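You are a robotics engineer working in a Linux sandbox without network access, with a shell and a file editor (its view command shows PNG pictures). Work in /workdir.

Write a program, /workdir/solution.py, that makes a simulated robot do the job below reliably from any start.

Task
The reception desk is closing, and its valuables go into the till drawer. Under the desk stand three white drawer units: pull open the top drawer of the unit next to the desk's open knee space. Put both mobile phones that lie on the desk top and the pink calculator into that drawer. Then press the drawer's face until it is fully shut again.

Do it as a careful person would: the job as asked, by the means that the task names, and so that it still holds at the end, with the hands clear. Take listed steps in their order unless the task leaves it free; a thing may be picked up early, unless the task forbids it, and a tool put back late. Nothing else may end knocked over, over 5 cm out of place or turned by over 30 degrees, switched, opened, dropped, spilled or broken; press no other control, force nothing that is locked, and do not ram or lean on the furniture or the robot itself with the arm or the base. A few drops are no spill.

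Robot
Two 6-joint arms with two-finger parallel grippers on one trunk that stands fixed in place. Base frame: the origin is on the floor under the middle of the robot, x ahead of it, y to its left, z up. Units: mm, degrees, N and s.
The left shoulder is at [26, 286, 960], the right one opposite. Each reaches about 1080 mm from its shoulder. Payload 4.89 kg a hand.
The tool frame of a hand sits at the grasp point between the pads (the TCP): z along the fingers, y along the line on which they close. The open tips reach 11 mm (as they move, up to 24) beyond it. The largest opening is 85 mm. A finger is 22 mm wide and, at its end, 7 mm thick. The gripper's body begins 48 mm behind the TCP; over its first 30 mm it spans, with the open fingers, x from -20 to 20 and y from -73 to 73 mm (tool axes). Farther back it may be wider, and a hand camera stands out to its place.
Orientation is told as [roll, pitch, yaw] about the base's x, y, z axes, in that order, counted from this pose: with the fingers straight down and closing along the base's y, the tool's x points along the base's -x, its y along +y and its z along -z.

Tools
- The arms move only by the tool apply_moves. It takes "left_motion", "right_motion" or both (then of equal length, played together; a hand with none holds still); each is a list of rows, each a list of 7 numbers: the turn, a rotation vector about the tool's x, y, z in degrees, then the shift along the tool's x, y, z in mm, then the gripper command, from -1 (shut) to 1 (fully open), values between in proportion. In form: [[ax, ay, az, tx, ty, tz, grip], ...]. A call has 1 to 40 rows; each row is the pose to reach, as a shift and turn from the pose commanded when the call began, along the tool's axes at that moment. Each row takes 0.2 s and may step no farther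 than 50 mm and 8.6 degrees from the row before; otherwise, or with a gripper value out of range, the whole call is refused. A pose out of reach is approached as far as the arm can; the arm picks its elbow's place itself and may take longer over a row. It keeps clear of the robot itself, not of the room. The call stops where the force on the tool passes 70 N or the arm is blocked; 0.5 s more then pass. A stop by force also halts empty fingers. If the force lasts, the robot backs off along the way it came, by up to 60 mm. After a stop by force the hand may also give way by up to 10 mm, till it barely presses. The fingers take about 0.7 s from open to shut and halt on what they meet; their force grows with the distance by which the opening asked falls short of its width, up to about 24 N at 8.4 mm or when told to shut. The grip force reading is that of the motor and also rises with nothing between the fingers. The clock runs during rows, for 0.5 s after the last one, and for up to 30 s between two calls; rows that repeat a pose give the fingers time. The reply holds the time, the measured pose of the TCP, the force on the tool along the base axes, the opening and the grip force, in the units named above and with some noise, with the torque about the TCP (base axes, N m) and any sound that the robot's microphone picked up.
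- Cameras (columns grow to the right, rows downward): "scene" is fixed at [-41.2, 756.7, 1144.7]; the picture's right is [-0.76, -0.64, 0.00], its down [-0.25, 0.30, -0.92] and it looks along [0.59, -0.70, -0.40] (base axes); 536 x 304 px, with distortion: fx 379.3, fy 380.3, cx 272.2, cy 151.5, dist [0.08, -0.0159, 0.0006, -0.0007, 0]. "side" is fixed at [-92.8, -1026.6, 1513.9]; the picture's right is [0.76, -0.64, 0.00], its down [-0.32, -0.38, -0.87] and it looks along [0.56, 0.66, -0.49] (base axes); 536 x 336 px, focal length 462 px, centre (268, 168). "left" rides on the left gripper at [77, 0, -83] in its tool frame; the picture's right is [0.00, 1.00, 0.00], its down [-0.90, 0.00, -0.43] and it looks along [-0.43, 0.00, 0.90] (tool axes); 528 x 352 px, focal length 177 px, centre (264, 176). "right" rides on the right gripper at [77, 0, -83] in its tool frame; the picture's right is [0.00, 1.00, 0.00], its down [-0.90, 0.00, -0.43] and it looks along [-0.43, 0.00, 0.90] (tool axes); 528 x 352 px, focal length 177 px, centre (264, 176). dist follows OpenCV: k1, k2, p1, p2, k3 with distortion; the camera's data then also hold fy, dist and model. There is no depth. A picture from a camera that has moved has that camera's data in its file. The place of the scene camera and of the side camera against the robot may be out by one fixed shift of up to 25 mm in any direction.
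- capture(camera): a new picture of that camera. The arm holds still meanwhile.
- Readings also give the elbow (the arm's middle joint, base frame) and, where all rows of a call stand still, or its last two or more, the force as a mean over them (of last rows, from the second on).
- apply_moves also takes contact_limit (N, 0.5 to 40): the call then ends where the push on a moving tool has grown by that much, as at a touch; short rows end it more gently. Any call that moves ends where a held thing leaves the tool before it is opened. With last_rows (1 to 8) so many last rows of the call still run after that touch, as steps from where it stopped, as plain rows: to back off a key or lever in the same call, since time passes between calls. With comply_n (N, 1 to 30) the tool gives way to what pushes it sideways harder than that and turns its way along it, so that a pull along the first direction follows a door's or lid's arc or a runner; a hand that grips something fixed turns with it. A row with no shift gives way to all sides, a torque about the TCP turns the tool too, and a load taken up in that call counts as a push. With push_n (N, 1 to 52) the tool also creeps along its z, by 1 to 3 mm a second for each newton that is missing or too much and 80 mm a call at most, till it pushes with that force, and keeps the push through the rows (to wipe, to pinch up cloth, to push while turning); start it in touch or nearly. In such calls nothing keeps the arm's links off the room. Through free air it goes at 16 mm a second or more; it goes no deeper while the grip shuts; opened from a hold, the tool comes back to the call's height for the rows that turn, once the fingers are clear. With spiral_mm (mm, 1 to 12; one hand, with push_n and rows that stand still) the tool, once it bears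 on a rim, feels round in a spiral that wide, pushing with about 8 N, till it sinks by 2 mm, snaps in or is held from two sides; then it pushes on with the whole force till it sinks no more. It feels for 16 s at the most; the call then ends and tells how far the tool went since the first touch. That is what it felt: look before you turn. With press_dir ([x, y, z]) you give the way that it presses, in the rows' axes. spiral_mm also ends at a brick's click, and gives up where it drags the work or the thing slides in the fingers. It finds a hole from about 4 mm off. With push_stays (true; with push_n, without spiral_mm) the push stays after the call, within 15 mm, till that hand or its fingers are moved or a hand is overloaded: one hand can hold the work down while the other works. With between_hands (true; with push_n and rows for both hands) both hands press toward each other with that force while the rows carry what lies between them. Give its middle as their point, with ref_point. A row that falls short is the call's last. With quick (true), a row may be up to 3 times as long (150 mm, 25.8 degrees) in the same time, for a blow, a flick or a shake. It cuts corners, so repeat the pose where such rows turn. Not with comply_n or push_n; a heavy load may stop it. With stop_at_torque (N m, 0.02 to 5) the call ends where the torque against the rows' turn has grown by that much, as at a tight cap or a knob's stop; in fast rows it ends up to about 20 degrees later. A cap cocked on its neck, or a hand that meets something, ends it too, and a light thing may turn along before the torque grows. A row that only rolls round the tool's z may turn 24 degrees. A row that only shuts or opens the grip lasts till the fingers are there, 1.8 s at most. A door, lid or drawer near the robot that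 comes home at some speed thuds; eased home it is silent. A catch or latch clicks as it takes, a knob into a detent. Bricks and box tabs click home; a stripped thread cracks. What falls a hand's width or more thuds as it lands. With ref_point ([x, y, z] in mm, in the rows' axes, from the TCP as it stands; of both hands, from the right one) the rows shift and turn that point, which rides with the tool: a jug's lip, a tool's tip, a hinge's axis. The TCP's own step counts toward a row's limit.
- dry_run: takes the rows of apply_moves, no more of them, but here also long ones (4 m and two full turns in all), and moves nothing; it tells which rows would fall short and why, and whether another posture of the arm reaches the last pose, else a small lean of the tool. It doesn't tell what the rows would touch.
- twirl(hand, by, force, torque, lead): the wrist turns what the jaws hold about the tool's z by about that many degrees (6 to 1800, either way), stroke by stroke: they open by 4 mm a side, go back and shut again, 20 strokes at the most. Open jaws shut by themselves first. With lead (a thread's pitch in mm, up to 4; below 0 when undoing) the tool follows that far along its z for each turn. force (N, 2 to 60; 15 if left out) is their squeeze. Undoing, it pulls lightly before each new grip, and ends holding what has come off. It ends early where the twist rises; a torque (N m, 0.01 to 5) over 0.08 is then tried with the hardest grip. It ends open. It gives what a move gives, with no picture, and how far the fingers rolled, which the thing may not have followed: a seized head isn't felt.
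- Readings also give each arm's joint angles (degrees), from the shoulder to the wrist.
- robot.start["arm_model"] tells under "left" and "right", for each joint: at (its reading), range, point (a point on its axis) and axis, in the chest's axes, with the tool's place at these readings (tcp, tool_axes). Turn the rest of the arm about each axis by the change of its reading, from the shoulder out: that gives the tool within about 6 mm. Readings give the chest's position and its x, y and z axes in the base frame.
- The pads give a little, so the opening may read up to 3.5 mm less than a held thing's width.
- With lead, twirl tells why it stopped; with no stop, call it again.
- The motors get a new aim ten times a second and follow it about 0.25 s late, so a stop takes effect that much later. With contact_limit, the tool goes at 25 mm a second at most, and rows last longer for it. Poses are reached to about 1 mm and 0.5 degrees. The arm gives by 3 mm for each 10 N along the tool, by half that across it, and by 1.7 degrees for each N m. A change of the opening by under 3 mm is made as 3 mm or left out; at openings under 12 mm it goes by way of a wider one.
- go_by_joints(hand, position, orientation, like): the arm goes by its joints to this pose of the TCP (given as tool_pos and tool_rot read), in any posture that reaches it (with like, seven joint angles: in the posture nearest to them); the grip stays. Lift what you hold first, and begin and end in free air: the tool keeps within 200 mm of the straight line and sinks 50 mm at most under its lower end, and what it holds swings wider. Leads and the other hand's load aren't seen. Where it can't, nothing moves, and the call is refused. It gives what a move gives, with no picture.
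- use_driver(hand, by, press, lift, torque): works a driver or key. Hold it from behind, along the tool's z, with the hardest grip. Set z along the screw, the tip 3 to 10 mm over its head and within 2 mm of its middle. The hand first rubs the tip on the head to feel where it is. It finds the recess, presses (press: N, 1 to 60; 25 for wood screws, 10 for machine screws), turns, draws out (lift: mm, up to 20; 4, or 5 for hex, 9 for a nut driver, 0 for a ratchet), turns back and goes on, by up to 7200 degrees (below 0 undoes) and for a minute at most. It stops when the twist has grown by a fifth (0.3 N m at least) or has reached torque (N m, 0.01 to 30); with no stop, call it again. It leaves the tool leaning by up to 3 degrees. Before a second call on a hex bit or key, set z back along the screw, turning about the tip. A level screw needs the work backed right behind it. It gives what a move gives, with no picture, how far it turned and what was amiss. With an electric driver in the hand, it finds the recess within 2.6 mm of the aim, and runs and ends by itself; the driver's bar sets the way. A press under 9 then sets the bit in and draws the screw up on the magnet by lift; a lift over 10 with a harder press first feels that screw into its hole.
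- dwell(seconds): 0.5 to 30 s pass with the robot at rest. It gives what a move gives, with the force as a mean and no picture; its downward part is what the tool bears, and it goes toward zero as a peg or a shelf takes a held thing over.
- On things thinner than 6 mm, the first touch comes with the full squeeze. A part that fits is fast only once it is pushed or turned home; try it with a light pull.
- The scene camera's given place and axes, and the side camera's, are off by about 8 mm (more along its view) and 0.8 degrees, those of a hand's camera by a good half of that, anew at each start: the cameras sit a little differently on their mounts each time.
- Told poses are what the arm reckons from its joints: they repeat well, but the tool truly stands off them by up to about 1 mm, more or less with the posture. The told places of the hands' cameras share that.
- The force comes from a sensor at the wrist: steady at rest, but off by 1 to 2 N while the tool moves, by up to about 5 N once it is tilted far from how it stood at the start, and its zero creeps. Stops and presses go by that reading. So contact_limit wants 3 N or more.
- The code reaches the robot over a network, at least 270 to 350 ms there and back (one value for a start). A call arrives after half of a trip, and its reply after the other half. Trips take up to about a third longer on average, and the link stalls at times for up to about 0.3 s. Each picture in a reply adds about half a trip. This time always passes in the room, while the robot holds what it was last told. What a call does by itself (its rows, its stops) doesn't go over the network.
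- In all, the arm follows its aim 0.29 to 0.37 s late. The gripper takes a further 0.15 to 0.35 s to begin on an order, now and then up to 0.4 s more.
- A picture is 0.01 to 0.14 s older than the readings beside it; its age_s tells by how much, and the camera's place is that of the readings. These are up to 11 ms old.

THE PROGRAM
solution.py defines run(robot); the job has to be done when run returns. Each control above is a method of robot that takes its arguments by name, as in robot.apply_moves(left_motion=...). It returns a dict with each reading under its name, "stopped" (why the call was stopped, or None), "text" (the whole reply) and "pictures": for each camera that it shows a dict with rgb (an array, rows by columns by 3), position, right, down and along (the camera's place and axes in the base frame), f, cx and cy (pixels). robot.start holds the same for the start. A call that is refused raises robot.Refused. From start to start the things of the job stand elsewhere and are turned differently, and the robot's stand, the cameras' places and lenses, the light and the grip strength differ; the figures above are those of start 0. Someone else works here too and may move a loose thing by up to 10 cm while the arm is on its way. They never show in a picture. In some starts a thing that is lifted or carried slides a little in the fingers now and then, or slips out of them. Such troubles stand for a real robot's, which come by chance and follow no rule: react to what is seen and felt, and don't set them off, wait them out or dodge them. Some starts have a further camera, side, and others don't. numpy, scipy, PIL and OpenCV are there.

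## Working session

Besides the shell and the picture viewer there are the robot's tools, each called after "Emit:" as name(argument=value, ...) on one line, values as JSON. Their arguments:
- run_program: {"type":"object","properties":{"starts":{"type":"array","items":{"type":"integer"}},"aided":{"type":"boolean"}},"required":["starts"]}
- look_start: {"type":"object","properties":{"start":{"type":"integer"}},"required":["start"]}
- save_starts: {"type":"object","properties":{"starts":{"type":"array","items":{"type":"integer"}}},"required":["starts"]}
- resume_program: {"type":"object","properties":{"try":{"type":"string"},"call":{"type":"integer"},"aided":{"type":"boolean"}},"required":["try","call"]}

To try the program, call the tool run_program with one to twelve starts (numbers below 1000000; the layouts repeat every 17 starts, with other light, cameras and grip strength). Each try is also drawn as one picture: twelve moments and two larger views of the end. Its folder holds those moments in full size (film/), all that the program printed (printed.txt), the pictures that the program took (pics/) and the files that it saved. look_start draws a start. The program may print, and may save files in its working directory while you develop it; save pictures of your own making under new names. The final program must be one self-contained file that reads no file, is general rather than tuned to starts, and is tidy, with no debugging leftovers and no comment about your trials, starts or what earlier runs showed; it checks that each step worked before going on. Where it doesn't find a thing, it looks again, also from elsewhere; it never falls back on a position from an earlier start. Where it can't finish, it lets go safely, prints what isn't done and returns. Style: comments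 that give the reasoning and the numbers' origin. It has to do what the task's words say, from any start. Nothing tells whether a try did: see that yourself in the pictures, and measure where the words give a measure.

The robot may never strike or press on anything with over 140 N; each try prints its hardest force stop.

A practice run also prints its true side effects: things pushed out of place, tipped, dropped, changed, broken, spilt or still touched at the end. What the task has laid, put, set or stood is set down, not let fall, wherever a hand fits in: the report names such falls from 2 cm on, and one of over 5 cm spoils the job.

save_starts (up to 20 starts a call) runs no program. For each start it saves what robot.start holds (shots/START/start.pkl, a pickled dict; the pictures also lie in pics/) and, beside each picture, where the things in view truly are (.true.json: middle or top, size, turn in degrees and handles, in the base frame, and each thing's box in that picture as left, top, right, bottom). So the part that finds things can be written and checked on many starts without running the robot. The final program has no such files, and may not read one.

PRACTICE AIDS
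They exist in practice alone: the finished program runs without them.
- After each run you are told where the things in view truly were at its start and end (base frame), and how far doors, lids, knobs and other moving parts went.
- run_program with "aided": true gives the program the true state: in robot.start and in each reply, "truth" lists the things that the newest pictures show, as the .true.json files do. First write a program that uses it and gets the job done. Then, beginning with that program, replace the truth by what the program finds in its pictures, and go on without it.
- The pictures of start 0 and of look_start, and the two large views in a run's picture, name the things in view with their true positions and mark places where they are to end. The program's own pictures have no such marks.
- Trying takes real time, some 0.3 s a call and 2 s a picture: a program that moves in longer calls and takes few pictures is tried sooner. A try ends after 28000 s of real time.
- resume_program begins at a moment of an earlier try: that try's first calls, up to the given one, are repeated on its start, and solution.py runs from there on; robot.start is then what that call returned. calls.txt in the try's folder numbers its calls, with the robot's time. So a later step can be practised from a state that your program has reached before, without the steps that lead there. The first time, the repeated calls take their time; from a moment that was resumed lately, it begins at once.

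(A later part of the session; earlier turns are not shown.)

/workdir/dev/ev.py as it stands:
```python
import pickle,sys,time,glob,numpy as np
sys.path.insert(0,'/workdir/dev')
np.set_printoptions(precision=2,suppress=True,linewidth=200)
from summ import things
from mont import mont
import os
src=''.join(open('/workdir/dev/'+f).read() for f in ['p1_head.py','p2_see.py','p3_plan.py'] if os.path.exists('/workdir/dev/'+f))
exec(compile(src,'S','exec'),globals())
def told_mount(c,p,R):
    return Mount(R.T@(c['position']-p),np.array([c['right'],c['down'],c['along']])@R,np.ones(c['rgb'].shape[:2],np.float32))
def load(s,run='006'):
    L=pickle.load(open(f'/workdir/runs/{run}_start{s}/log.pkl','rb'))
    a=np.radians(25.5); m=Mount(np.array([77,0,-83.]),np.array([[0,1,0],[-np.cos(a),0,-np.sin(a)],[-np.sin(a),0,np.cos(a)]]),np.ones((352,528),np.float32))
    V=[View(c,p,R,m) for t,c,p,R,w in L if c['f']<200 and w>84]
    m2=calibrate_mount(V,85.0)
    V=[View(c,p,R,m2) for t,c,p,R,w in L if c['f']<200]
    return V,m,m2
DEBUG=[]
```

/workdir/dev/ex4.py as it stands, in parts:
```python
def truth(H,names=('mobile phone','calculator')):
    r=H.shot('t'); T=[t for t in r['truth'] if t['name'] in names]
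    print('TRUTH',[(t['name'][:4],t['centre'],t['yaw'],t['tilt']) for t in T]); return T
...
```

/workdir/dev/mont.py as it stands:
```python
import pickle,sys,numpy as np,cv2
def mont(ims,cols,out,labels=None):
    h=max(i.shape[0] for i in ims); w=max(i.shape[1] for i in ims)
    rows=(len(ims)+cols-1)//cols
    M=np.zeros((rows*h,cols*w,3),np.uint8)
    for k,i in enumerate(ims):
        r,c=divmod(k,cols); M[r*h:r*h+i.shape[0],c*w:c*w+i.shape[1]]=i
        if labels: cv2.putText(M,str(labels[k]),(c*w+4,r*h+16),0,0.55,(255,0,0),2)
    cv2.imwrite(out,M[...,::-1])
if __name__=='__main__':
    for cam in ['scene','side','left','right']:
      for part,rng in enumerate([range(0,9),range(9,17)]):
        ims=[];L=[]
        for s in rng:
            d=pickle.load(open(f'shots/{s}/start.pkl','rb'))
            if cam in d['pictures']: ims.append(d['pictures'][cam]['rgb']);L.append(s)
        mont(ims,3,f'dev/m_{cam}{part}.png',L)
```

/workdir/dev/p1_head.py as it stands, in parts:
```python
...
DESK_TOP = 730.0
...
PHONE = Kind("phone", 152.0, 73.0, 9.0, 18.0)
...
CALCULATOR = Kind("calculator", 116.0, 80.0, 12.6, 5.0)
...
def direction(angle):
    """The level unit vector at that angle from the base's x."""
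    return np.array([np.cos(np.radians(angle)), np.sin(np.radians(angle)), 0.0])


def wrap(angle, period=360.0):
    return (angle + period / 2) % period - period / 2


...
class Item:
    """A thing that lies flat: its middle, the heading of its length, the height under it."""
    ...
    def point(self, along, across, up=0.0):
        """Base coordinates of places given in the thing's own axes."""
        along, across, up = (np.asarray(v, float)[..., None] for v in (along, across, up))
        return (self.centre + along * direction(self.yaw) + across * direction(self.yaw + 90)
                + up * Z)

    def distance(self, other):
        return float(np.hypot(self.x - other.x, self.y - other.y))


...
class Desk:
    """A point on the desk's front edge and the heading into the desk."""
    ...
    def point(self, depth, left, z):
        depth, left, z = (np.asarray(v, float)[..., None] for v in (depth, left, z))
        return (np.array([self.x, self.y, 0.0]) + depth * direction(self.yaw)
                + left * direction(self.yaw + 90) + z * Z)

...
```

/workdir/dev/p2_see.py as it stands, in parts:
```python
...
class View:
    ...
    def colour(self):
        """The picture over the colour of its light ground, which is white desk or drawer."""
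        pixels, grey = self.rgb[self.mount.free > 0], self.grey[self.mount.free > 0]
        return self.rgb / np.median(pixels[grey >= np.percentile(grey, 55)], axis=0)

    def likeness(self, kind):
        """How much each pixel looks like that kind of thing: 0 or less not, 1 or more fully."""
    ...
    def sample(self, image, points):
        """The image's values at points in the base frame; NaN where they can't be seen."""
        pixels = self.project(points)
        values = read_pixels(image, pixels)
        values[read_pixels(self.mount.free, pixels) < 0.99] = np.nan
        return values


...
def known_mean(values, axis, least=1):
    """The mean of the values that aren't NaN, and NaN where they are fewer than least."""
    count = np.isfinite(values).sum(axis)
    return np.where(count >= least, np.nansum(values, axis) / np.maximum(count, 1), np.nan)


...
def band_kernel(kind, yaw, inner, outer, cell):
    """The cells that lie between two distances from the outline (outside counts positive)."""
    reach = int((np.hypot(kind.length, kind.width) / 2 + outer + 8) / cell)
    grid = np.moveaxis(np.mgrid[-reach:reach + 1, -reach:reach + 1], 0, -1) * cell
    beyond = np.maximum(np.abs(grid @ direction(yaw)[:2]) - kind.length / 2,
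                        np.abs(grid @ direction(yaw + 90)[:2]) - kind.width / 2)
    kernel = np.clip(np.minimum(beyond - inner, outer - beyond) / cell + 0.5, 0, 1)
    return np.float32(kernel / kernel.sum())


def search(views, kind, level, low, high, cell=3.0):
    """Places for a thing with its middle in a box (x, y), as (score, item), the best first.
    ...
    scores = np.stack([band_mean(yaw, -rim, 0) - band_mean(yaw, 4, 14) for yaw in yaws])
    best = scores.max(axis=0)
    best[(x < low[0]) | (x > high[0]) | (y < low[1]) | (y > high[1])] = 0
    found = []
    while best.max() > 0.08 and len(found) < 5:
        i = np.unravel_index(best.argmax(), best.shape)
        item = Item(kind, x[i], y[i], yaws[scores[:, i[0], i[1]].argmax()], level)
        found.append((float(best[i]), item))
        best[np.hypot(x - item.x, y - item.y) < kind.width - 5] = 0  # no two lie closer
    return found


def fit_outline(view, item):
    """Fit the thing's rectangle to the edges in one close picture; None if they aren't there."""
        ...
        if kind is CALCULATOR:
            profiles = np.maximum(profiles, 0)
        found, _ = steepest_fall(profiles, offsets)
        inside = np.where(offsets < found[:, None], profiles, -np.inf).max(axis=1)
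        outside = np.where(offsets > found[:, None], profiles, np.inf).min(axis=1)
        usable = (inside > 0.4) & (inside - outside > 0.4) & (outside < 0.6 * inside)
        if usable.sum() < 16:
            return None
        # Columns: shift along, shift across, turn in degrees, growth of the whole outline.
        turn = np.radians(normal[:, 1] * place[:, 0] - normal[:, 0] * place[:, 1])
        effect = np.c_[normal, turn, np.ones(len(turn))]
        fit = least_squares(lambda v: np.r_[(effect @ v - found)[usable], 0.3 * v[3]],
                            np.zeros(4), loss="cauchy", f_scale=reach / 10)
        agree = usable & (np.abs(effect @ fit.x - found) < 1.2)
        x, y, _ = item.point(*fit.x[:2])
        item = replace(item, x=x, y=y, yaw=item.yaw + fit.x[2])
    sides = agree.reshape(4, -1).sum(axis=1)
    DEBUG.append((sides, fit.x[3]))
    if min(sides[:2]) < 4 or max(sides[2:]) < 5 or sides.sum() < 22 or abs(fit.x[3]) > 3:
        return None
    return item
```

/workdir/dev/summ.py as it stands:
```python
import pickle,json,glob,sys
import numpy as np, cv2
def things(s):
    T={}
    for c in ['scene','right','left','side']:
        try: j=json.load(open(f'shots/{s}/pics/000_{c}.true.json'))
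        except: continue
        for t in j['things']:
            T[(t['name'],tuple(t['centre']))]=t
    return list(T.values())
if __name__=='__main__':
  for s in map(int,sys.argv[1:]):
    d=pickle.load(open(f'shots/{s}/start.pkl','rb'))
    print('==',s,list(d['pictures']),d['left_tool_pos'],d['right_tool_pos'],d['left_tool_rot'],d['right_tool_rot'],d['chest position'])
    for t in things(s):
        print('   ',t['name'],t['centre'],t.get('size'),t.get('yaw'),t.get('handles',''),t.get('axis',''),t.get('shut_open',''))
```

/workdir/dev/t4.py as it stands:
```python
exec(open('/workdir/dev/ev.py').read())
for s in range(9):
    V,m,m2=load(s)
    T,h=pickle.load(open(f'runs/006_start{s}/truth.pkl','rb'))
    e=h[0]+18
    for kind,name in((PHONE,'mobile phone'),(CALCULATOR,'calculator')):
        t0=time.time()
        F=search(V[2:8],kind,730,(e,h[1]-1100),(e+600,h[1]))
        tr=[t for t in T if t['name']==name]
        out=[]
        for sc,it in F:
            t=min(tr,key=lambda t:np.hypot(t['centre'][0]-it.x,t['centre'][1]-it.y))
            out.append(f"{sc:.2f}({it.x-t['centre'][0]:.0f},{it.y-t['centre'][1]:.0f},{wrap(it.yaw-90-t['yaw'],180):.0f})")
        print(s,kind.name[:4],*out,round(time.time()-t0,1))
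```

```bash
cd /workdir && python3 - <<'EOF'
s=open('dev/p2_see.py').read()
s=s.replace('''        best[np.hypot(x - item.x, y - item.y) < kind.width - 5] = 0  # no two lie closer
''','''        best[item.beyond(plane) < kind.width / 2] = 0  # no two things overlap
''')
s=s.replace('''    grid = np.moveaxis(np.mgrid[-reach:reach + 1, -reach:reach + 1], 0, -1) * cell
    beyond = np.maximum(np.abs(grid @ direction(yaw)[:2]) - kind.length / 2,
                        np.abs(grid @ direction(yaw + 90)[:2]) - kind.width / 2)
''','''    grid = np.moveaxis(np.mgrid[-reach:reach + 1, -reach:reach + 1, :1][..., 0], 0, -1) * cell
    beyond = Item(kind, 0.0, 0.0, yaw, 0.0).beyond(grid)
''')
open('dev/p2_see.py','w').write(s)
s=open('dev/p1_head.py').read()
s=s.replace('''    def distance(self, other):''','''    def beyond(self, points):
        """How far points lie outside the outline, seen from above; below 0 inside it."""
        offset = points - self.centre
        return np.maximum(np.abs(offset @ direction(self.yaw)) - self.kind.length / 2,
                          np.abs(offset @ direction(self.yaw + 90)) - self.kind.width / 2)

    def distance(self, other):''')
open('dev/p1_head.py','w').write(s)
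EOF
cat > dev/t5.py <<'EOF'
exec(open('/workdir/dev/ev.py').read())
import re
for s in (0,13):
    V,m,m2=load(s,'005')
    print(m2.origin-m.origin)
    TT=[eval(l[6:]) for l in open(f'runs/005_start{s}/printed.txt') if l.startswith('TRUTH')]
    for i,(v,T) in enumerate(zip(V,TT)):
        if i<4: continue
        for n,c,yaw,tilt in T:
            if np.hypot(*(v.tool_position[:2]-c[:2]))>130: continue
            kind=PHONE if n=='mobi' else CALCULATOR
            lvl=c[2]-(4 if kind is PHONE else 8)
            t0=time.time()
            F=search([v],kind,lvl,v.tool_position[:2]-130,v.tool_position[:2]+130)
            if not F: print(s,i,n,'none'); continue
            sc,it=min(F,key=lambda f:np.hypot(f[1].x-c[0],f[1].y-c[1])); DEBUG.clear()
            f=fit_outline(v,it)
            tr=Item(kind,c[0],c[1],yaw+90,lvl)
            def err(a): 
                d=a.centre-tr.centre; return f"al {d@direction(tr.yaw):.1f} ac {d@direction(tr.yaw+90):.1f} yaw {wrap(a.yaw-tr.yaw,180):.1f}"
            print(s,i,n,v.tool_position[2].round(),round(sc,2),len(F),err(it),'|',f and err(f),DEBUG and (DEBUG[0][0],round(DEBUG[0][1],1)),round(time.time()-t0,2))
EOF
python3 dev/t5.py
```

```text
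[-1.19  3.55 -2.71]
0 4 mobi 948.0 0.88 3 al -4.0 ac -0.5 yaw -3.0 | al 1.0 ac -0.5 yaw -0.4 (array([13, 14, 14,  0]), np.float64(-1.7)) 0.22
0 4 calc 948.0 0.74 4 al 0.8 ac -0.0 yaw 0.0 | al -1.7 ac 1.9 yaw 0.9 (array([ 8, 14,  0, 14]), np.float64(0.2)) 0.2
0 5 mobi 828.0 0.85 5 al -2.3 ac 0.3 yaw 2.0 | al -0.2 ac 0.2 yaw -0.3 (array([14, 14, 14, 14]), np.float64(-1.4)) 0.21
0 6 mobi 788.0 0.85 5 al -2.7 ac 0.1 yaw 2.0 | al -0.7 ac -0.1 yaw -0.4 (array([14, 14, 14, 14]), np.float64(-1.3)) 0.21
0 7 mobi 763.0 0.83 5 al 0.5 ac -0.8 yaw -3.0 | al -0.3 ac -0.1 yaw -0.5 (array([14, 14, 10, 14]), np.float64(-1.0)) 0.22
0 8 mobi 744.0 0.68 4 al 3.2 ac -1.6 yaw -3.0 | al -0.7 ac -0.0 yaw -0.4 (array([12,  9,  0, 14]), np.float64(-1.1)) 0.21
0 9 mobi 745.0 0.62 5 al 3.0 ac -1.2 yaw -3.0 | al -1.6 ac -0.2 yaw -0.4 (array([12,  9,  0, 14]), np.float64(-1.6)) 0.22
0 10 mobi 774.0 0.62 5 al 0.6 ac 0.0 yaw -3.0 | al -1.0 ac -0.0 yaw -0.4 (array([12, 10,  0, 14]), np.float64(-1.2)) 0.23
0 11 mobi 745.0 0.62 5 al 3.7 ac -1.0 yaw -3.0 | al -0.8 ac -0.0 yaw -0.4 (array([12,  9,  0, 14]), np.float64(-1.5)) 0.22
0 12 mobi 745.0 0.68 4 al 0.8 ac -0.1 yaw -3.0 | al -0.6 ac -0.0 yaw -0.3 (array([12,  9,  0, 14]), np.float64(-1.2)) 0.21
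0 13 mobi 950.0 0.82 5 al -0.0 ac 1.2 yaw 2.0 | al -0.0 ac -0.1 yaw -0.2 (array([14, 14, 14, 14]), np.float64(-1.8)) 0.22
0 14 calc 830.0 0.73 5 al -1.0 ac 0.2 yaw 0.0 | al -0.5 ac -0.3 yaw 0.5 (array([14, 14,  7, 14]), np.float64(1.1)) 0.2
0 15 calc 790.0 0.74 5 al -0.8 ac 0.0 yaw 0.0 | al 0.1 ac -0.0 yaw 1.2 (array([14,  7, 14, 14]), np.float64(1.6)) 0.21
0 16 calc 764.0 0.93 5 al -0.7 ac -0.2 yaw 0.0 | None (array([11,  0, 14, 14]), np.float64(2.2)) 0.21
0 17 calc 746.0 0.93 4 al -1.0 ac -0.2 yaw 0.0 | al -1.1 ac 0.6 yaw -0.1 (array([ 5, 10,  0, 14]), np.float64(0.7)) 0.22
0 18 calc 746.0 0.92 5 al -0.6 ac 0.7 yaw 0.0 | None (array([ 0, 10, 14, 14]), np.float64(2.6)) 0.21
0 19 calc 776.0 0.91 5 al -0.6 ac 0.3 yaw 0.0 | None (array([ 0, 10, 14, 14]), np.float64(2.2)) 0.22
0 20 calc 747.0 0.91 5 al -0.3 ac 0.5 yaw 0.0 | al -0.1 ac 1.1 yaw -0.3 (array([ 4, 10,  0, 14]), np.float64(0.9)) 0.21
0 21 calc 747.0 0.94 5 al -0.4 ac 0.5 yaw 0.0 | None (array([ 0, 10, 14, 14]), np.float64(2.8)) 0.21
0 22 calc 950.0 0.87 4 al 0.4 ac 1.0 yaw 0.0 | al 0.5 ac 1.2 yaw 0.2 (array([13, 13,  0, 14]), np.float64(1.4)) 0.2
[4.82 0.25 3.18]
13 4 calc 950.0 0.95 2 al -1.1 ac 4.1 yaw 1.0 | al -0.0 ac 2.9 yaw -0.2 (array([13, 10, 13, 14]), np.float64(1.0)) 0.2
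13 5 mobi 831.0 0.85 4 al 0.5 ac 2.8 yaw 2.0 | al -0.3 ac 1.4 yaw -0.2 (array([14, 14, 14, 14]), np.float64(-1.4)) 0.21
13 6 mobi 791.0 0.57 3 al -11.6 ac -2.0 yaw 2.0 | al -8.5 ac -4.4 yaw -0.1 (array([ 5,  9,  0, 14]), np.float64(-1.0)) 0.22
13 7 mobi 766.0 0.68 5 al 0.2 ac 1.0 yaw -3.0 | al 6.7 ac -0.1 yaw -0.5 (array([ 8,  8,  0, 12]), np.float64(-0.7)) 0.21
13 8 mobi 750.0 0.63 5 al -0.3 ac -2.0 yaw -3.0 | al 6.9 ac -0.3 yaw -0.2 (array([ 7,  7,  0, 10]), np.float64(-0.7)) 0.21
13 9 mobi 763.0 0.14 5 al -62.6 ac 2.2 yaw 24.0 | None [] 0.21
13 10 mobi 780.0 0.49 3 al 5.6 ac 30.4 yaw -1.0 | None (array([0, 4, 0, 9]), np.float64(0.0)) 0.21
13 11 mobi 763.0 0.52 5 al 36.7 ac 39.5 yaw 14.0 | None [] 0.21
13 12 mobi 763.0 0.6 5 al -0.4 ac -0.1 yaw 0.0 | al 6.7 ac -0.5 yaw 0.0 (array([ 5,  8,  0, 14]), np.float64(-0.8)) 0.21
13 13 mobi 950.0 0.83 3 al -1.0 ac 0.2 yaw 0.0 | al -1.0 ac 0.8 yaw 0.0 (array([14, 14, 12, 13]), np.float64(-1.4)) 0.21
13 14 calc 831.0 0.95 4 al 0.1 ac -0.5 yaw 1.0 | al 0.9 ac 0.6 yaw 0.3 (array([14, 10, 14, 14]), np.float64(1.3)) 0.2
13 15 calc 791.0 0.94 4 al -0.2 ac -0.2 yaw 1.0 | al 0.6 ac 0.8 yaw 0.2 (array([14, 12,  0, 14]), np.float64(0.8)) 0.2
13 16 calc 766.0 0.92 4 al -0.3 ac -0.1 yaw 1.0 | al 0.1 ac 0.7 yaw -0.1 (array([14, 14,  0, 14]), np.float64(0.3)) 0.21
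13 17 calc 747.0 0.89 4 al -0.4 ac -0.3 yaw 1.0 | al -2.0 ac -0.4 yaw -1.3 (array([ 5,  9,  5, 14]), np.float64(-1.2)) 0.2
13 18 calc 747.0 0.88 5 al -0.3 ac -0.4 yaw 1.0 | al -1.5 ac -0.8 yaw -1.2 (array([ 5,  9,  0, 14]), np.float64(-1.0)) 0.21
13 19 calc 777.0 0.88 5 al -0.8 ac 0.0 yaw 1.0 | al -1.5 ac -0.1 yaw -0.9 (array([ 5,  9,  0, 14]), np.float64(-0.7)) 0.21
13 20 calc 747.0 0.87 5 al -0.5 ac 0.2 yaw 1.0 | al -1.5 ac -0.1 yaw -1.2 (array([ 5,  9,  0, 14]), np.float64(-0.8)) 0.21
13 21 calc 747.0 0.88 4 al -0.4 ac 0.3 yaw 1.0 | al -1.7 ac -0.2 yaw -1.3 (array([ 4,  9,  3, 14]), np.float64(-1.1)) 0.21
13 22 calc 950.0 0.96 3 al -0.2 ac 1.9 yaw 1.0 | al 0.1 ac 1.9 yaw -0.1 (array([14, 14,  9, 14]), np.float64(1.3)) 0.21
```

```bash
cd /workdir && cat > dev/t6.py <<'EOF'
exec(open('/workdir/dev/ev.py').read())
ims=[]
for s,i in ((0,16),(13,16)):
    V,m,m2=load(s,'005')
    TT=[eval(l[6:]) for l in open(f'runs/005_start{s}/printed.txt') if l.startswith('TRUTH')]
    v=V[i]; n,c,yaw,_=[t for t in TT[i] if t[0]=='calc'][0]
    it=Item(CALCULATOR,c[0],c[1],yaw+90,730)
    a,b=np.mgrid[-70:70:0.3,-55:55:0.3]
    P=it.point(a,b,11.6)
    rgb=np.nan_to_num(v.sample(v.rgb,P)); lk=np.nan_to_num(v.sample(v.likeness(CALCULATOR),P))
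    g=np.nan_to_num(v.sample(v.colour[...,1].copy(),P))
    for im in (rgb,np.dstack([np.clip(lk*60+40,0,255)]*3),np.dstack([np.clip(g*230,0,255)]*3)):
        im=im.astype(np.uint8).copy()
        k=(np.abs(it.beyond(P))<0.16)&((np.arange(len(a))[:,None]+np.arange(a.shape[1]))%12<3); im[k]=(0,255,0)
        ims.append(im)
mont(ims,3,'dev/a.png')
EOF
python3 dev/t6.py
```

```text
(no output)
```

View /workdir/dev/a.png

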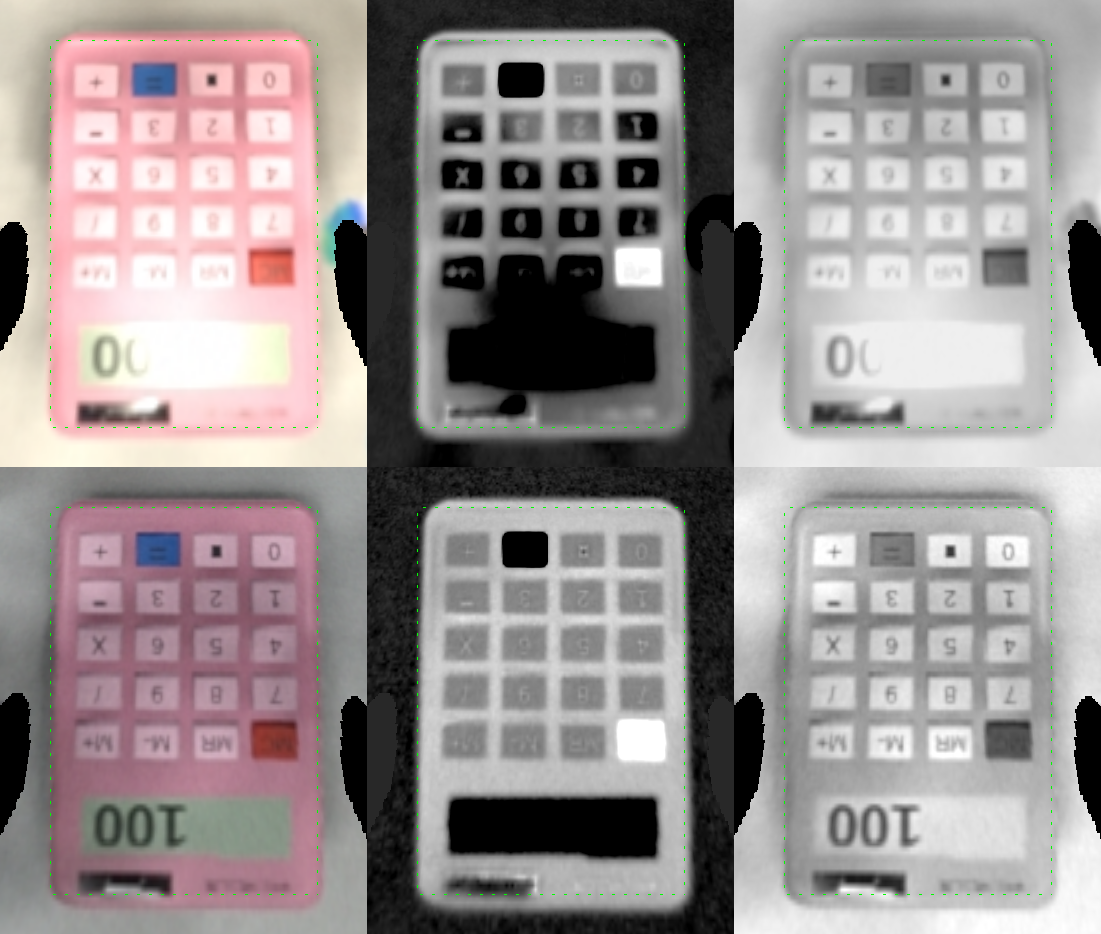

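```bash
cd /workdir && python3 - <<'EOF'
s=open('dev/p2_see.py').read()
a=s.index("        # Columns: shift along"); b=s.index("        x, y, _ = item.point(*fit.x[:2])")
s=s[:a]+'''        # Unknowns: shift along and across, turn, then growth in length and in width, and taper.
        # Blur makes the outline grow, and the calculator is a wedge, 4 mm higher at one end.
        turn = np.radians(normal[:, 1] * place[:, 0] - normal[:, 0] * place[:, 1])
        effect = np.c_[normal, turn, np.abs(normal), np.abs(normal[:, 1]) * place[:, 0] / half[0]]
        fit = least_squares(lambda v: np.r_[(effect @ v - found)[usable], 0.3 * v[3:]],
                            np.zeros(6), loss="soft_l1", f_scale=0.3)
        agree = usable & (np.abs(effect @ fit.x - found) < 1.2)
'''+s[b:]
s=s.replace("DEBUG.append((sides, fit.x[3]))","DEBUG.append((sides, fit.x[3:]))").replace("or abs(fit.x[3]) > 3:","or np.abs(fit.x[3:]).max() > 4:")
open('dev/p2_see.py','w').write(s)
EOF
sed -i 's/round(DEBUG\[0\]\[1\],1)/DEBUG[0][1].round(1)/' dev/t5.py; python3 dev/t5.py | sed 's/array//g' | cut -d'|' -f1,2 | awk '{$5="";$6="";$7="";$8="";$9="";$10="";$11="";$12="";print}'
```

```text
[-1.19 3.55 -2.71]         
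0 4 mobi 948.0         | al -0.6 ac -0.5 yaw -0.3 (([13, 14, 14, 0]), ([-0. , -1.7, -0.1])) 0.22
0 4 calc 948.0         | al -3.0 ac 1.8 yaw 0.8 (([ 8, 14, 6, 14]), ([-1.1, 0.2, 0.1])) 0.2
0 5 mobi 828.0         | al -0.2 ac 0.2 yaw -0.3 (([14, 14, 14, 14]), ([-1.3, -1.5, -0.1])) 0.22
0 6 mobi 788.0         | al -0.7 ac -0.1 yaw -0.4 (([14, 14, 14, 14]), ([-1.1, -1.4, -0.1])) 0.22
0 7 mobi 763.0         | al -0.0 ac -0.1 yaw -0.4 (([14, 14, 10, 14]), ([-0.5, -1.2, -0.1])) 0.22
0 8 mobi 744.0         | al 0.4 ac -0.0 yaw -0.4 (([11, 9, 0, 14]), ([ 0. , -1.1, -0.1])) 0.21
0 9 mobi 745.0         | al 0.0 ac -0.2 yaw -0.4 (([12, 9, 0, 14]), ([-0. , -1.6, 0. ])) 0.22
0 10 mobi 774.0         | al 0.3 ac -0.0 yaw -0.4 (([12, 9, 0, 14]), ([-0. , -1.2, 0. ])) 0.21
0 11 mobi 745.0         | al 0.8 ac -0.0 yaw -0.4 (([12, 9, 0, 14]), ([ 0. , -1.5, 0. ])) 0.22
0 12 mobi 745.0         | al 0.6 ac 0.0 yaw -0.3 (([12, 9, 0, 14]), ([-0. , -1.2, -0. ])) 0.22
0 13 mobi 950.0         | al -0.0 ac -0.1 yaw -0.3 (([14, 14, 14, 14]), ([-1.9, -1.8, -0.2])) 0.22
0 14 calc 830.0         | al -0.5 ac -0.2 yaw 0.4 (([14, 14, 7, 14]), ([1.2, 1. , 0.8])) 0.2
0 15 calc 790.0         | al 0.2 ac 0.5 yaw 0.7 (([14, 14, 14, 14]), ([1.9, 0.9, 1. ])) 0.21
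0 16 calc 764.0         | al 1.0 ac 0.1 yaw 0.5 (([13, 14, 14, 14]), ([2.3, 0.4, 0.8])) 0.22
0 17 calc 746.0         | al 0.8 ac 0.2 yaw 0.4 (([ 9, 10, 14, 14]), ([2.7, 0.1, 1.1])) 0.21
0 18 calc 746.0         | al 1.2 ac 0.9 yaw 0.3 (([10, 10, 14, 14]), ([2.7, 0.3, 1.2])) 0.2
0 19 calc 776.0         | al 0.8 ac 0.4 yaw 0.2 (([10, 10, 14, 14]), ([ 2.2, -0.1, 1.2])) 0.21
0 20 calc 747.0         | al 1.8 ac 0.7 yaw 0.3 (([10, 10, 14, 14]), ([2.9, 0.3, 1.1])) 0.2
0 21 calc 747.0         | al 1.6 ac 0.7 yaw 0.3 (([10, 10, 14, 14]), ([2.9, 0.5, 1.2])) 0.2
0 22 calc 950.0         | al -2.6 ac 1.1 yaw 0.0 (([14, 14, 8, 14]), ([-1.7, 1.5, 0.7])) 0.21
[4.82 0.25 3.18]         
13 4 calc 950.0         | al -0.0 ac 3.0 yaw -0.8 (([12, 14, 13, 14]), ([1.2, 0.4, 0.5])) 0.2
13 5 mobi 831.0         | al -0.3 ac 1.4 yaw -0.2 (([14, 14, 14, 14]), ([-1.4, -1.4, -0. ])) 0.21
13 6 mobi 791.0         | al -7.5 ac -4.5 yaw -0.1 (([ 5, 9, 0, 14]), ([ 0. , -1. , 0.1])) 0.21
13 7 mobi 766.0         | al 7.4 ac 0.0 yaw -0.6 (([ 8, 9, 0, 12]), ([ 0. , -0.7, -0.3])) 0.21
13 8 mobi 750.0         | al 7.7 ac -0.2 yaw -0.3 (([ 7, 7, 0, 10]), ([-0. , -0.7, -0.3])) 0.21
13 9 mobi 763.0         | None [] 0.21
13 10 mobi 780.0         | None (([0, 4, 0, 9]), ([-0. , -0. , -0.3])) 0.21
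13 11 mobi 763.0         | None [] 0.21
13 12 mobi 763.0         | al 7.5 ac -0.5 yaw -0.0 (([ 6, 9, 0, 14]), ([-0. , -0.7, -0.2])) 0.21
13 13 mobi 950.0         | al -0.8 ac 0.8 yaw 0.1 (([14, 14, 13, 13]), ([-1. , -1.6, 0.1])) 0.21
13 14 calc 831.0         | al 1.0 ac 0.9 yaw -0.1 (([14, 14, 14, 14]), ([1.6, 0.7, 0.7])) 0.21
13 15 calc 791.0         | al 1.5 ac 0.8 yaw 0.0 (([14, 14, 14, 14]), ([1.8, 0.4, 0.9])) 0.2
13 16 calc 766.0         | al 2.3 ac 0.9 yaw 0.0 (([14, 14, 14, 14]), ([2.6, 0.3, 1. ])) 0.21
13 17 calc 747.0         | al 2.3 ac 0.4 yaw -0.2 (([ 9, 9, 14, 14]), ([ 2.9, -0.1, 1.3])) 0.2
13 18 calc 747.0         | al 2.4 ac -0.0 yaw -0.1 (([ 9, 9, 14, 14]), ([ 2.8, -0.1, 1.2])) 0.21
13 19 calc 777.0         | al 2.2 ac 0.4 yaw -0.1 (([ 9, 9, 14, 14]), ([ 2.9, -0. , 1. ])) 0.2
13 20 calc 747.0         | al 2.3 ac 0.5 yaw -0.2 (([ 9, 9, 14, 14]), ([ 2.9, -0. , 1.2])) 0.2
13 21 calc 747.0         | al 2.4 ac 0.6 yaw -0.3 (([ 9, 9, 14, 14]), ([ 2.9, -0. , 1.2])) 0.2
13 22 calc 950.0         | al -0.1 ac 2.0 yaw -0.3 (([14, 14, 9, 14]), ([1.2, 1.1, 0.6])) 0.2
```

```bash
cd /workdir
cat > dev/t7.py <<'EOF'
exec(open('/workdir/dev/ev.py').read())
import warnings; warnings.simplefilter('ignore')
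def tall(views,desk,cell=8.0):
    dep,left=np.meshgrid(np.arange(-16,600,cell),np.arange(-1100,200,cell),indexing='ij')
    tints=[]
    for v in views:
        c=cv2.GaussianBlur(v.colour,(0,0),1.0)
        t=(c-c.mean(2,keepdims=True))/np.maximum(c.mean(2,keepdims=True),0.5)
        tints.append(np.float32(t))
    zs=np.arange(735,1060,10.)
    S=[]
    for z in zs:
        P=desk.point(dep,left,z)
        T=np.stack([v.sample(t,P) for v,t in zip(views,tints)])
        m=known_mean(T,0,3); n=np.linalg.norm(m,axis=-1,keepdims=True)
        sc=np.nanmin((T*m/np.maximum(n,1e-6)).sum(-1),0)
        S.append(np.nan_to_num(sc))
    return zs,np.stack(S)
ims=[]
for s in range(9):
    V,m,m2=load(s)
    T,h=pickle.load(open(f'runs/006_start{s}/truth.pkl','rb'))
    d=Desk(h[0]+18,h[1],0); t0=time.time()
    zs,S=tall(V[2:9],d)
    H=np.where(S>0.05,zs[:,None,None],730).max(0)
    im=cv2.applyColorMap(np.uint8((H-730)/330*255),cv2.COLORMAP_TURBO)[::-1,::-1,::-1]
    im=cv2.resize(im,None,fx=3,fy=3,interpolation=0).copy()
    for (dd,l,r,top) in [(110,20,42,792),(10,-855,46,886),(288,-838,44,918),(341,-395,42,1001),(506,-447,45,770),(480,-307,20,1030)]:
        cv2.circle(im,(int((196-l)/8*3),int((596-dd)/8*3)),int(r/8*3),(255,255,255),1)
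    dep,left=np.meshgrid(np.arange(-16,600,8.),np.arange(-1100,200,8.),indexing='ij')
    print(s,[H[np.hypot(dep-dd,left-l)<r].max() for dd,l,r in[(110,20,42),(10,-855,46),(288,-838,44),(341,-395,42)]],round(time.time()-t0,1))
    ims.append(im)
mont(ims,3,'dev/a.png',list(range(9)))
EOF
python3 dev/t7.py
```

```text
0 [np.float64(835.0), np.float64(905.0), np.float64(1055.0), np.float64(1035.0)] 0.3
1 [np.float64(775.0), np.float64(915.0), np.float64(1015.0), np.float64(1005.0)] 0.3
2 [np.float64(785.0), np.float64(905.0), np.float64(935.0), np.float64(1035.0)] 0.3
3 [np.float64(885.0), np.float64(905.0), np.float64(1055.0), np.float64(1055.0)] 0.3
4 [np.float64(785.0), np.float64(905.0), np.float64(935.0), np.float64(1015.0)] 0.3
5 [np.float64(785.0), np.float64(905.0), np.float64(975.0), np.float64(1005.0)] 0.3
6 [np.float64(795.0), np.float64(915.0), np.float64(935.0), np.float64(1015.0)] 0.3
7 [np.float64(765.0), np.float64(905.0), np.float64(935.0), np.float64(1005.0)] 0.3
8 [np.float64(785.0), np.float64(905.0), np.float64(935.0), np.float64(1005.0)] 0.3
```

View /workdir/dev/a.png

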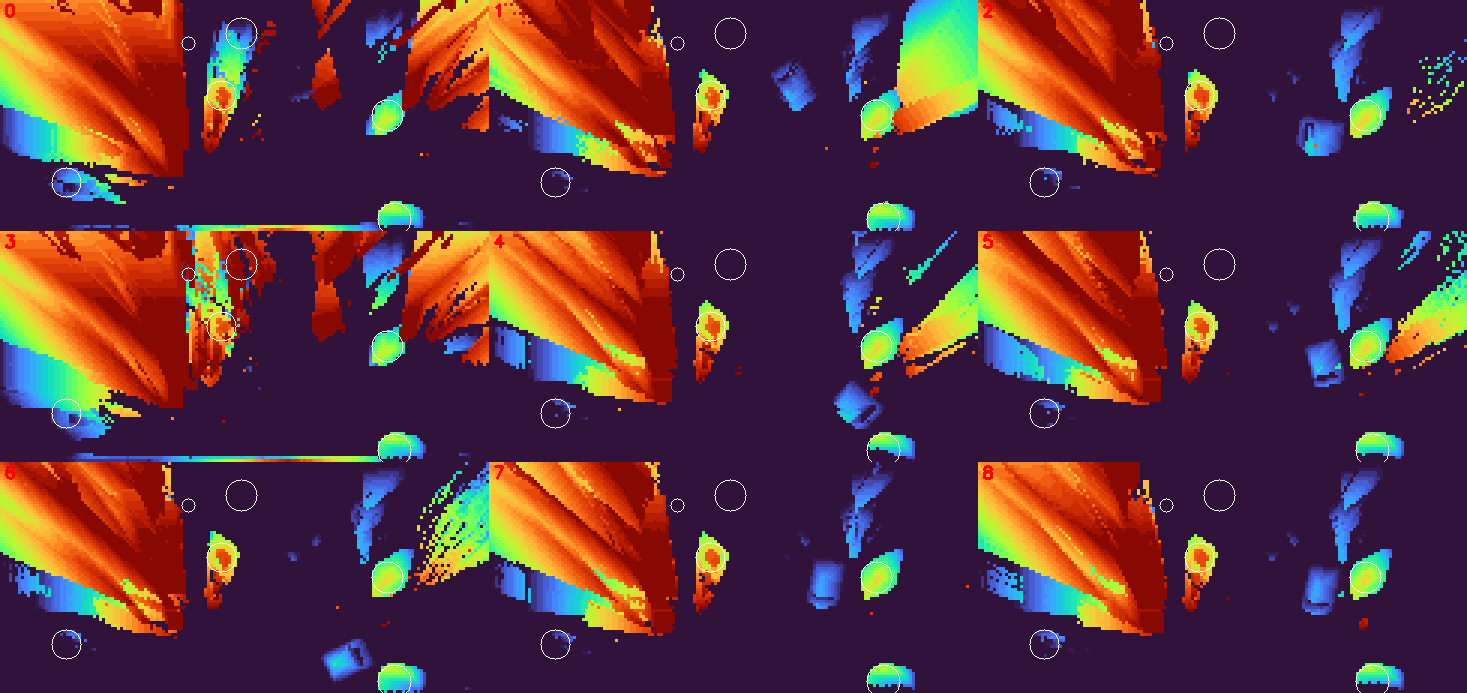

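```bash
cd /workdir && cat > dev/t7.py <<'EOF'
exec(open('/workdir/dev/ev.py').read())
def find_posts(views, low, high):
    cell=8.0
    grid=np.moveaxis(np.mgrid[low[0]:high[0]:cell, low[1]:high[1]:cell, DESK_TOP+50:DESK_TOP+330:cell],0,-1)
    tints=[]
    for v in views:
        red,green,blue=np.moveaxis(v.colour,2,0)
        tints.append(v.sample(np.maximum(green,blue)-red,grid))
    tints=np.stack(tints)
    seen=np.isfinite(tints).sum(0); hit=(tints>0.1).sum(0)
    labels,count=ndimage.label((hit==seen)&(seen>=3),np.ones((3,3,3)))
    out=[]
    for k in range(1,count+1):
        P=grid[labels==k]
        out.append((*P.mean(0)[:2],P[:,2].max(),len(P),seen[labels==k].mean()))
    return out
for s in range(9):
    V,m,m2=load(s)
    T,h=pickle.load(open(f'runs/006_start{s}/truth.pkl','rb'))
    e=h[0]+18;t0=time.time()
    for VV in (V[2:9],V[2:8]):
      P=find_posts(VV,(e-60,h[1]-1100),(e+600,h[1]+200))
      print(s,[(int(x-e),int(y-h[1]),int(z),n,round(k,1).item()) for x,y,z,n,k in P],round(time.time()-t0,1))
print([(10,-855,46,886),(288,-838,44,918),(341,-395,42,1001)])
for s in range(17):
    T=things(s); h=[t for t in T if t['name']=='top supplies pedestal drawer'][0]['handles'][0]
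    print(s,h,[(t['name'][:4],int(t['centre'][0]-h[0]-18),int(t['centre'][1]-h[1]),int(wrap(t['yaw']+90,180))) for t in T if t['name'] in('mobile phone','calculator')])
EOF
python3 dev/t7.py
```

```text
0 [(29, -867, 908, 546, 3.4), (289, -838, 924, 658, 7.0), (340, -394, 1012, 52, 5.0)] 0.2
0 [(31, -864, 868, 279, 3.0), (289, -837, 924, 679, 6.0), (339, -393, 1012, 59, 5.0)] 0.3
1 [(23, -870, 924, 649, 3.4), (286, -844, 932, 1220, 7.0), (338, -395, 1004, 66, 5.0)] 0.2
1 [(25, -866, 876, 338, 3.0), (286, -843, 948, 1243, 6.0), (338, -395, 1004, 69, 5.0)] 0.3
2 [(28, -868, 916, 534, 3.4), (290, -842, 932, 1224, 6.9), (342, -397, 1012, 60, 5.0)] 0.2
2 [(28, -864, 876, 249, 3.0), (289, -842, 940, 1239, 5.9), (342, -397, 1012, 61, 5.0)] 0.3
3 [(29, -868, 916, 506, 3.4), (287, -837, 924, 575, 7.0), (336, -393, 1012, 56, 5.0)] 0.2
3 [(30, -864, 868, 298, 3.0), (288, -836, 924, 620, 6.0), (336, -392, 1012, 61, 5.0)] 0.3
4 [(31, -875, 908, 438, 3.1), (166, -828, 1052, 14, 3.0), (206, -833, 1012, 14, 4.0), (247, -988, 964, 10, 3.0), (228, -924, 1012, 1, 3.0), (291, -845, 940, 1184, 6.9), (276, -1020, 956, 1, 3.0), (310, -1039, 948, 58, 4.0), (276, -972, 948, 1, 3.0), (354, -1074, 948, 42, 3.4), (324, -1072, 844, 2, 6.0), (324, -1060, 860, 1, 5.0), (343, -397, 1004, 63, 5.0), (332, -1092, 828, 1, 6.0), (332, -1004, 924, 1, 4.0), (340, -1036, 876, 1, 5.0), (348, -1100, 844, 1, 5.0), (348, -1060, 860, 1, 6.0), (356, -1020, 916, 1, 4.0), (364, -1100, 836, 1, 6.0), (384, -1040, 892, 2, 5.0), (404, -1100, 884, 1, 4.0)] 0.2
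4 [(39, -868, 860, 75, 3.0), (166, -828, 1052, 14, 3.0), (218, -835, 1012, 33, 4.2), (247, -988, 964, 10, 3.0), (228, -924, 1012, 1, 3.0), (290, -845, 940, 1201, 5.9), (276, -1020, 956, 1, 3.0), (327, -1062, 948, 579, 4.7), (276, -972, 948, 1, 3.0), (360, -1078, 948, 53, 3.4), (316, -996, 908, 1, 3.0), (324, -1004, 892, 1, 5.0), (343, -397, 1004, 63, 5.0), (332, -1004, 924, 1, 3.0), (340, -1020, 876, 1, 4.0), (356, -1016, 836, 2, 5.0), (356, -1020, 916, 1, 3.0), (372, -1020, 820, 1, 6.0), (380, -1060, 788, 1, 6.0), (380, -1060, 804, 1, 5.0), (380, -1044, 868, 1, 4.0), (390, -1042, 892, 4, 4.0), (380, -1028, 804, 1, 6.0), (404, -1100, 884, 1, 3.0), (423, -1066, 868, 5, 4.0), (428, -1084, 812, 1, 5.0), (440, -1088, 828, 2, 5.0)] 0.3
5 [(31, -873, 916, 542, 3.3), (292, -843, 940, 1182, 7.0), (341, -396, 1004, 61, 5.0)] 0.2
5 [(36, -868, 860, 190, 3.0), (292, -843, 940, 1195, 5.9), (341, -396, 1004, 64, 5.0)] 0.3
6 [(28, -868, 916, 654, 3.5), (294, -842, 932, 1193, 7.0), (339, -394, 1012, 61, 5.0)] 0.2
6 [(30, -864, 876, 410, 3.0), (294, -842, 940, 1209, 6.0), (236, -804, 948, 1, 5.0), (339, -394, 1012, 61, 5.0)] 0.3
7 [(31, -873, 908, 441, 3.3), (292, -845, 932, 1179, 7.0), (340, -395, 1004, 67, 5.0)] 0.2
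7 [(33, -866, 868, 188, 3.0), (291, -844, 940, 1196, 5.9), (340, -395, 1004, 67, 5.0)] 0.3
8 [(32, -872, 900, 429, 3.2), (292, -843, 932, 1201, 6.9), (340, -395, 1012, 67, 5.1)] 0.2
8 [(37, -865, 860, 139, 3.0), (292, -842, 932, 1212, 5.9), (340, -395, 1012, 67, 5.0)] 0.3
[(10, -855, 46, 886), (288, -838, 44, 918), (341, -395, 42, 1001)]
0 [632.0, 230.0, 570.0] [('mobi', 183, -456, -52), ('mobi', 87, -613, 18), ('calc', 382, -598, -72)]
1 [632.0, 280.0, 570.0] [('mobi', 191, -364, 19), ('mobi', 82, -607, 53), ('calc', 380, -615, 33)]
2 [632.0, 230.0, 570.0] [('mobi', 233, -515, 80), ('mobi', 84, -553, -46), ('calc', 237, -714, 80)]
3 [632.0, 180.0, 570.0] [('mobi', 387, -638, -26), ('mobi', 71, -687, 62), ('calc', 222, -491, -8)]
4 [632.0, 280.0, 570.0] [('mobi', 384, -617, -16), ('mobi', 69, -498, 57), ('calc', 132, -781, 48)]
5 [632.0, 130.0, 570.0] [('mobi', 208, -397, -81), ('mobi', 64, -580, -48), ('calc', 242, -724, 14)]
6 [632.0, 180.0, 570.0] [('mobi', 456, -639, -35), ('mobi', 60, -450, -48), ('calc', 65, -726, -65)]
7 [632.0, 230.0, 570.0] [('mobi', 354, -540, 32), ('mobi', 112, -632, -74), ('calc', 278, -696, -11)]
8 [632.0, 180.0, 570.0] [('mobi', 157, -379, 42), ('mobi', 107, -626, -72), ('calc', 257, -714, -12)]
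9 [632.0, 230.0, 570.0] [('mobi', 131, -409, 25), ('mobi', 83, -713, -52), ('calc', 335, -520, 37)]
10 [632.0, 230.0, 570.0] [('mobi', 189, -459, 78), ('mobi', 68, -711, -59), ('calc', 250, -714, 17)]
11 [632.0, 230.0, 570.0] [('mobi', 328, -573, -18), ('mobi', 112, -644, 81), ('calc', 255, -704, 20)]
12 [632.0, 130.0, 570.0] [('mobi', 401, -680, -5), ('mobi', 165, -508, 26), ('calc', 379, -551, -61)]
13 [632.0, 230.0, 570.0] [('mobi', 465, -576, 9), ('mobi', 113, -529, 8), ('calc', 211, -718, 9)]
14 [582.0, 130.0, 570.0] [('mobi', 476, -650, -12), ('mobi', 96, -461, -52), ('calc', 98, -733, 9)]
15 [632.0, 180.0, 570.0] [('mobi', 384, -627, -5), ('mobi', 98, -698, 14), ('calc', 145, -509, 64)]
16 [632.0, 180.0, 570.0] [('mobi', 359, -649, -35), ('mobi', 122, -765, 78), ('calc', 149, -509, 11)]
```

```bash
cd /workdir
cat > dev/t8.py <<'EOF'
exec(open('/workdir/dev/ev.py').read())
ims=[]
for s in range(9):
    V,m,m2=load(s)
    T,h=pickle.load(open(f'runs/006_start{s}/truth.pkl','rb'))
    d=Desk(h[0]+18,h[1],0)
    dep,left=np.meshgrid(np.arange(32,-68,-1.25),np.arange(650,-400,-1.25),indexing='ij')
    for v in V[:2]:
        im=np.nan_to_num(v.sample(v.rgb,d.point(dep,left,570))).astype(np.uint8)
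        im[40,::10]=(255,0,0)
        ims.append(im)
mont(ims,2,'dev/a.png')
EOF
python3 dev/t8.py
```

```text
(no output)
```

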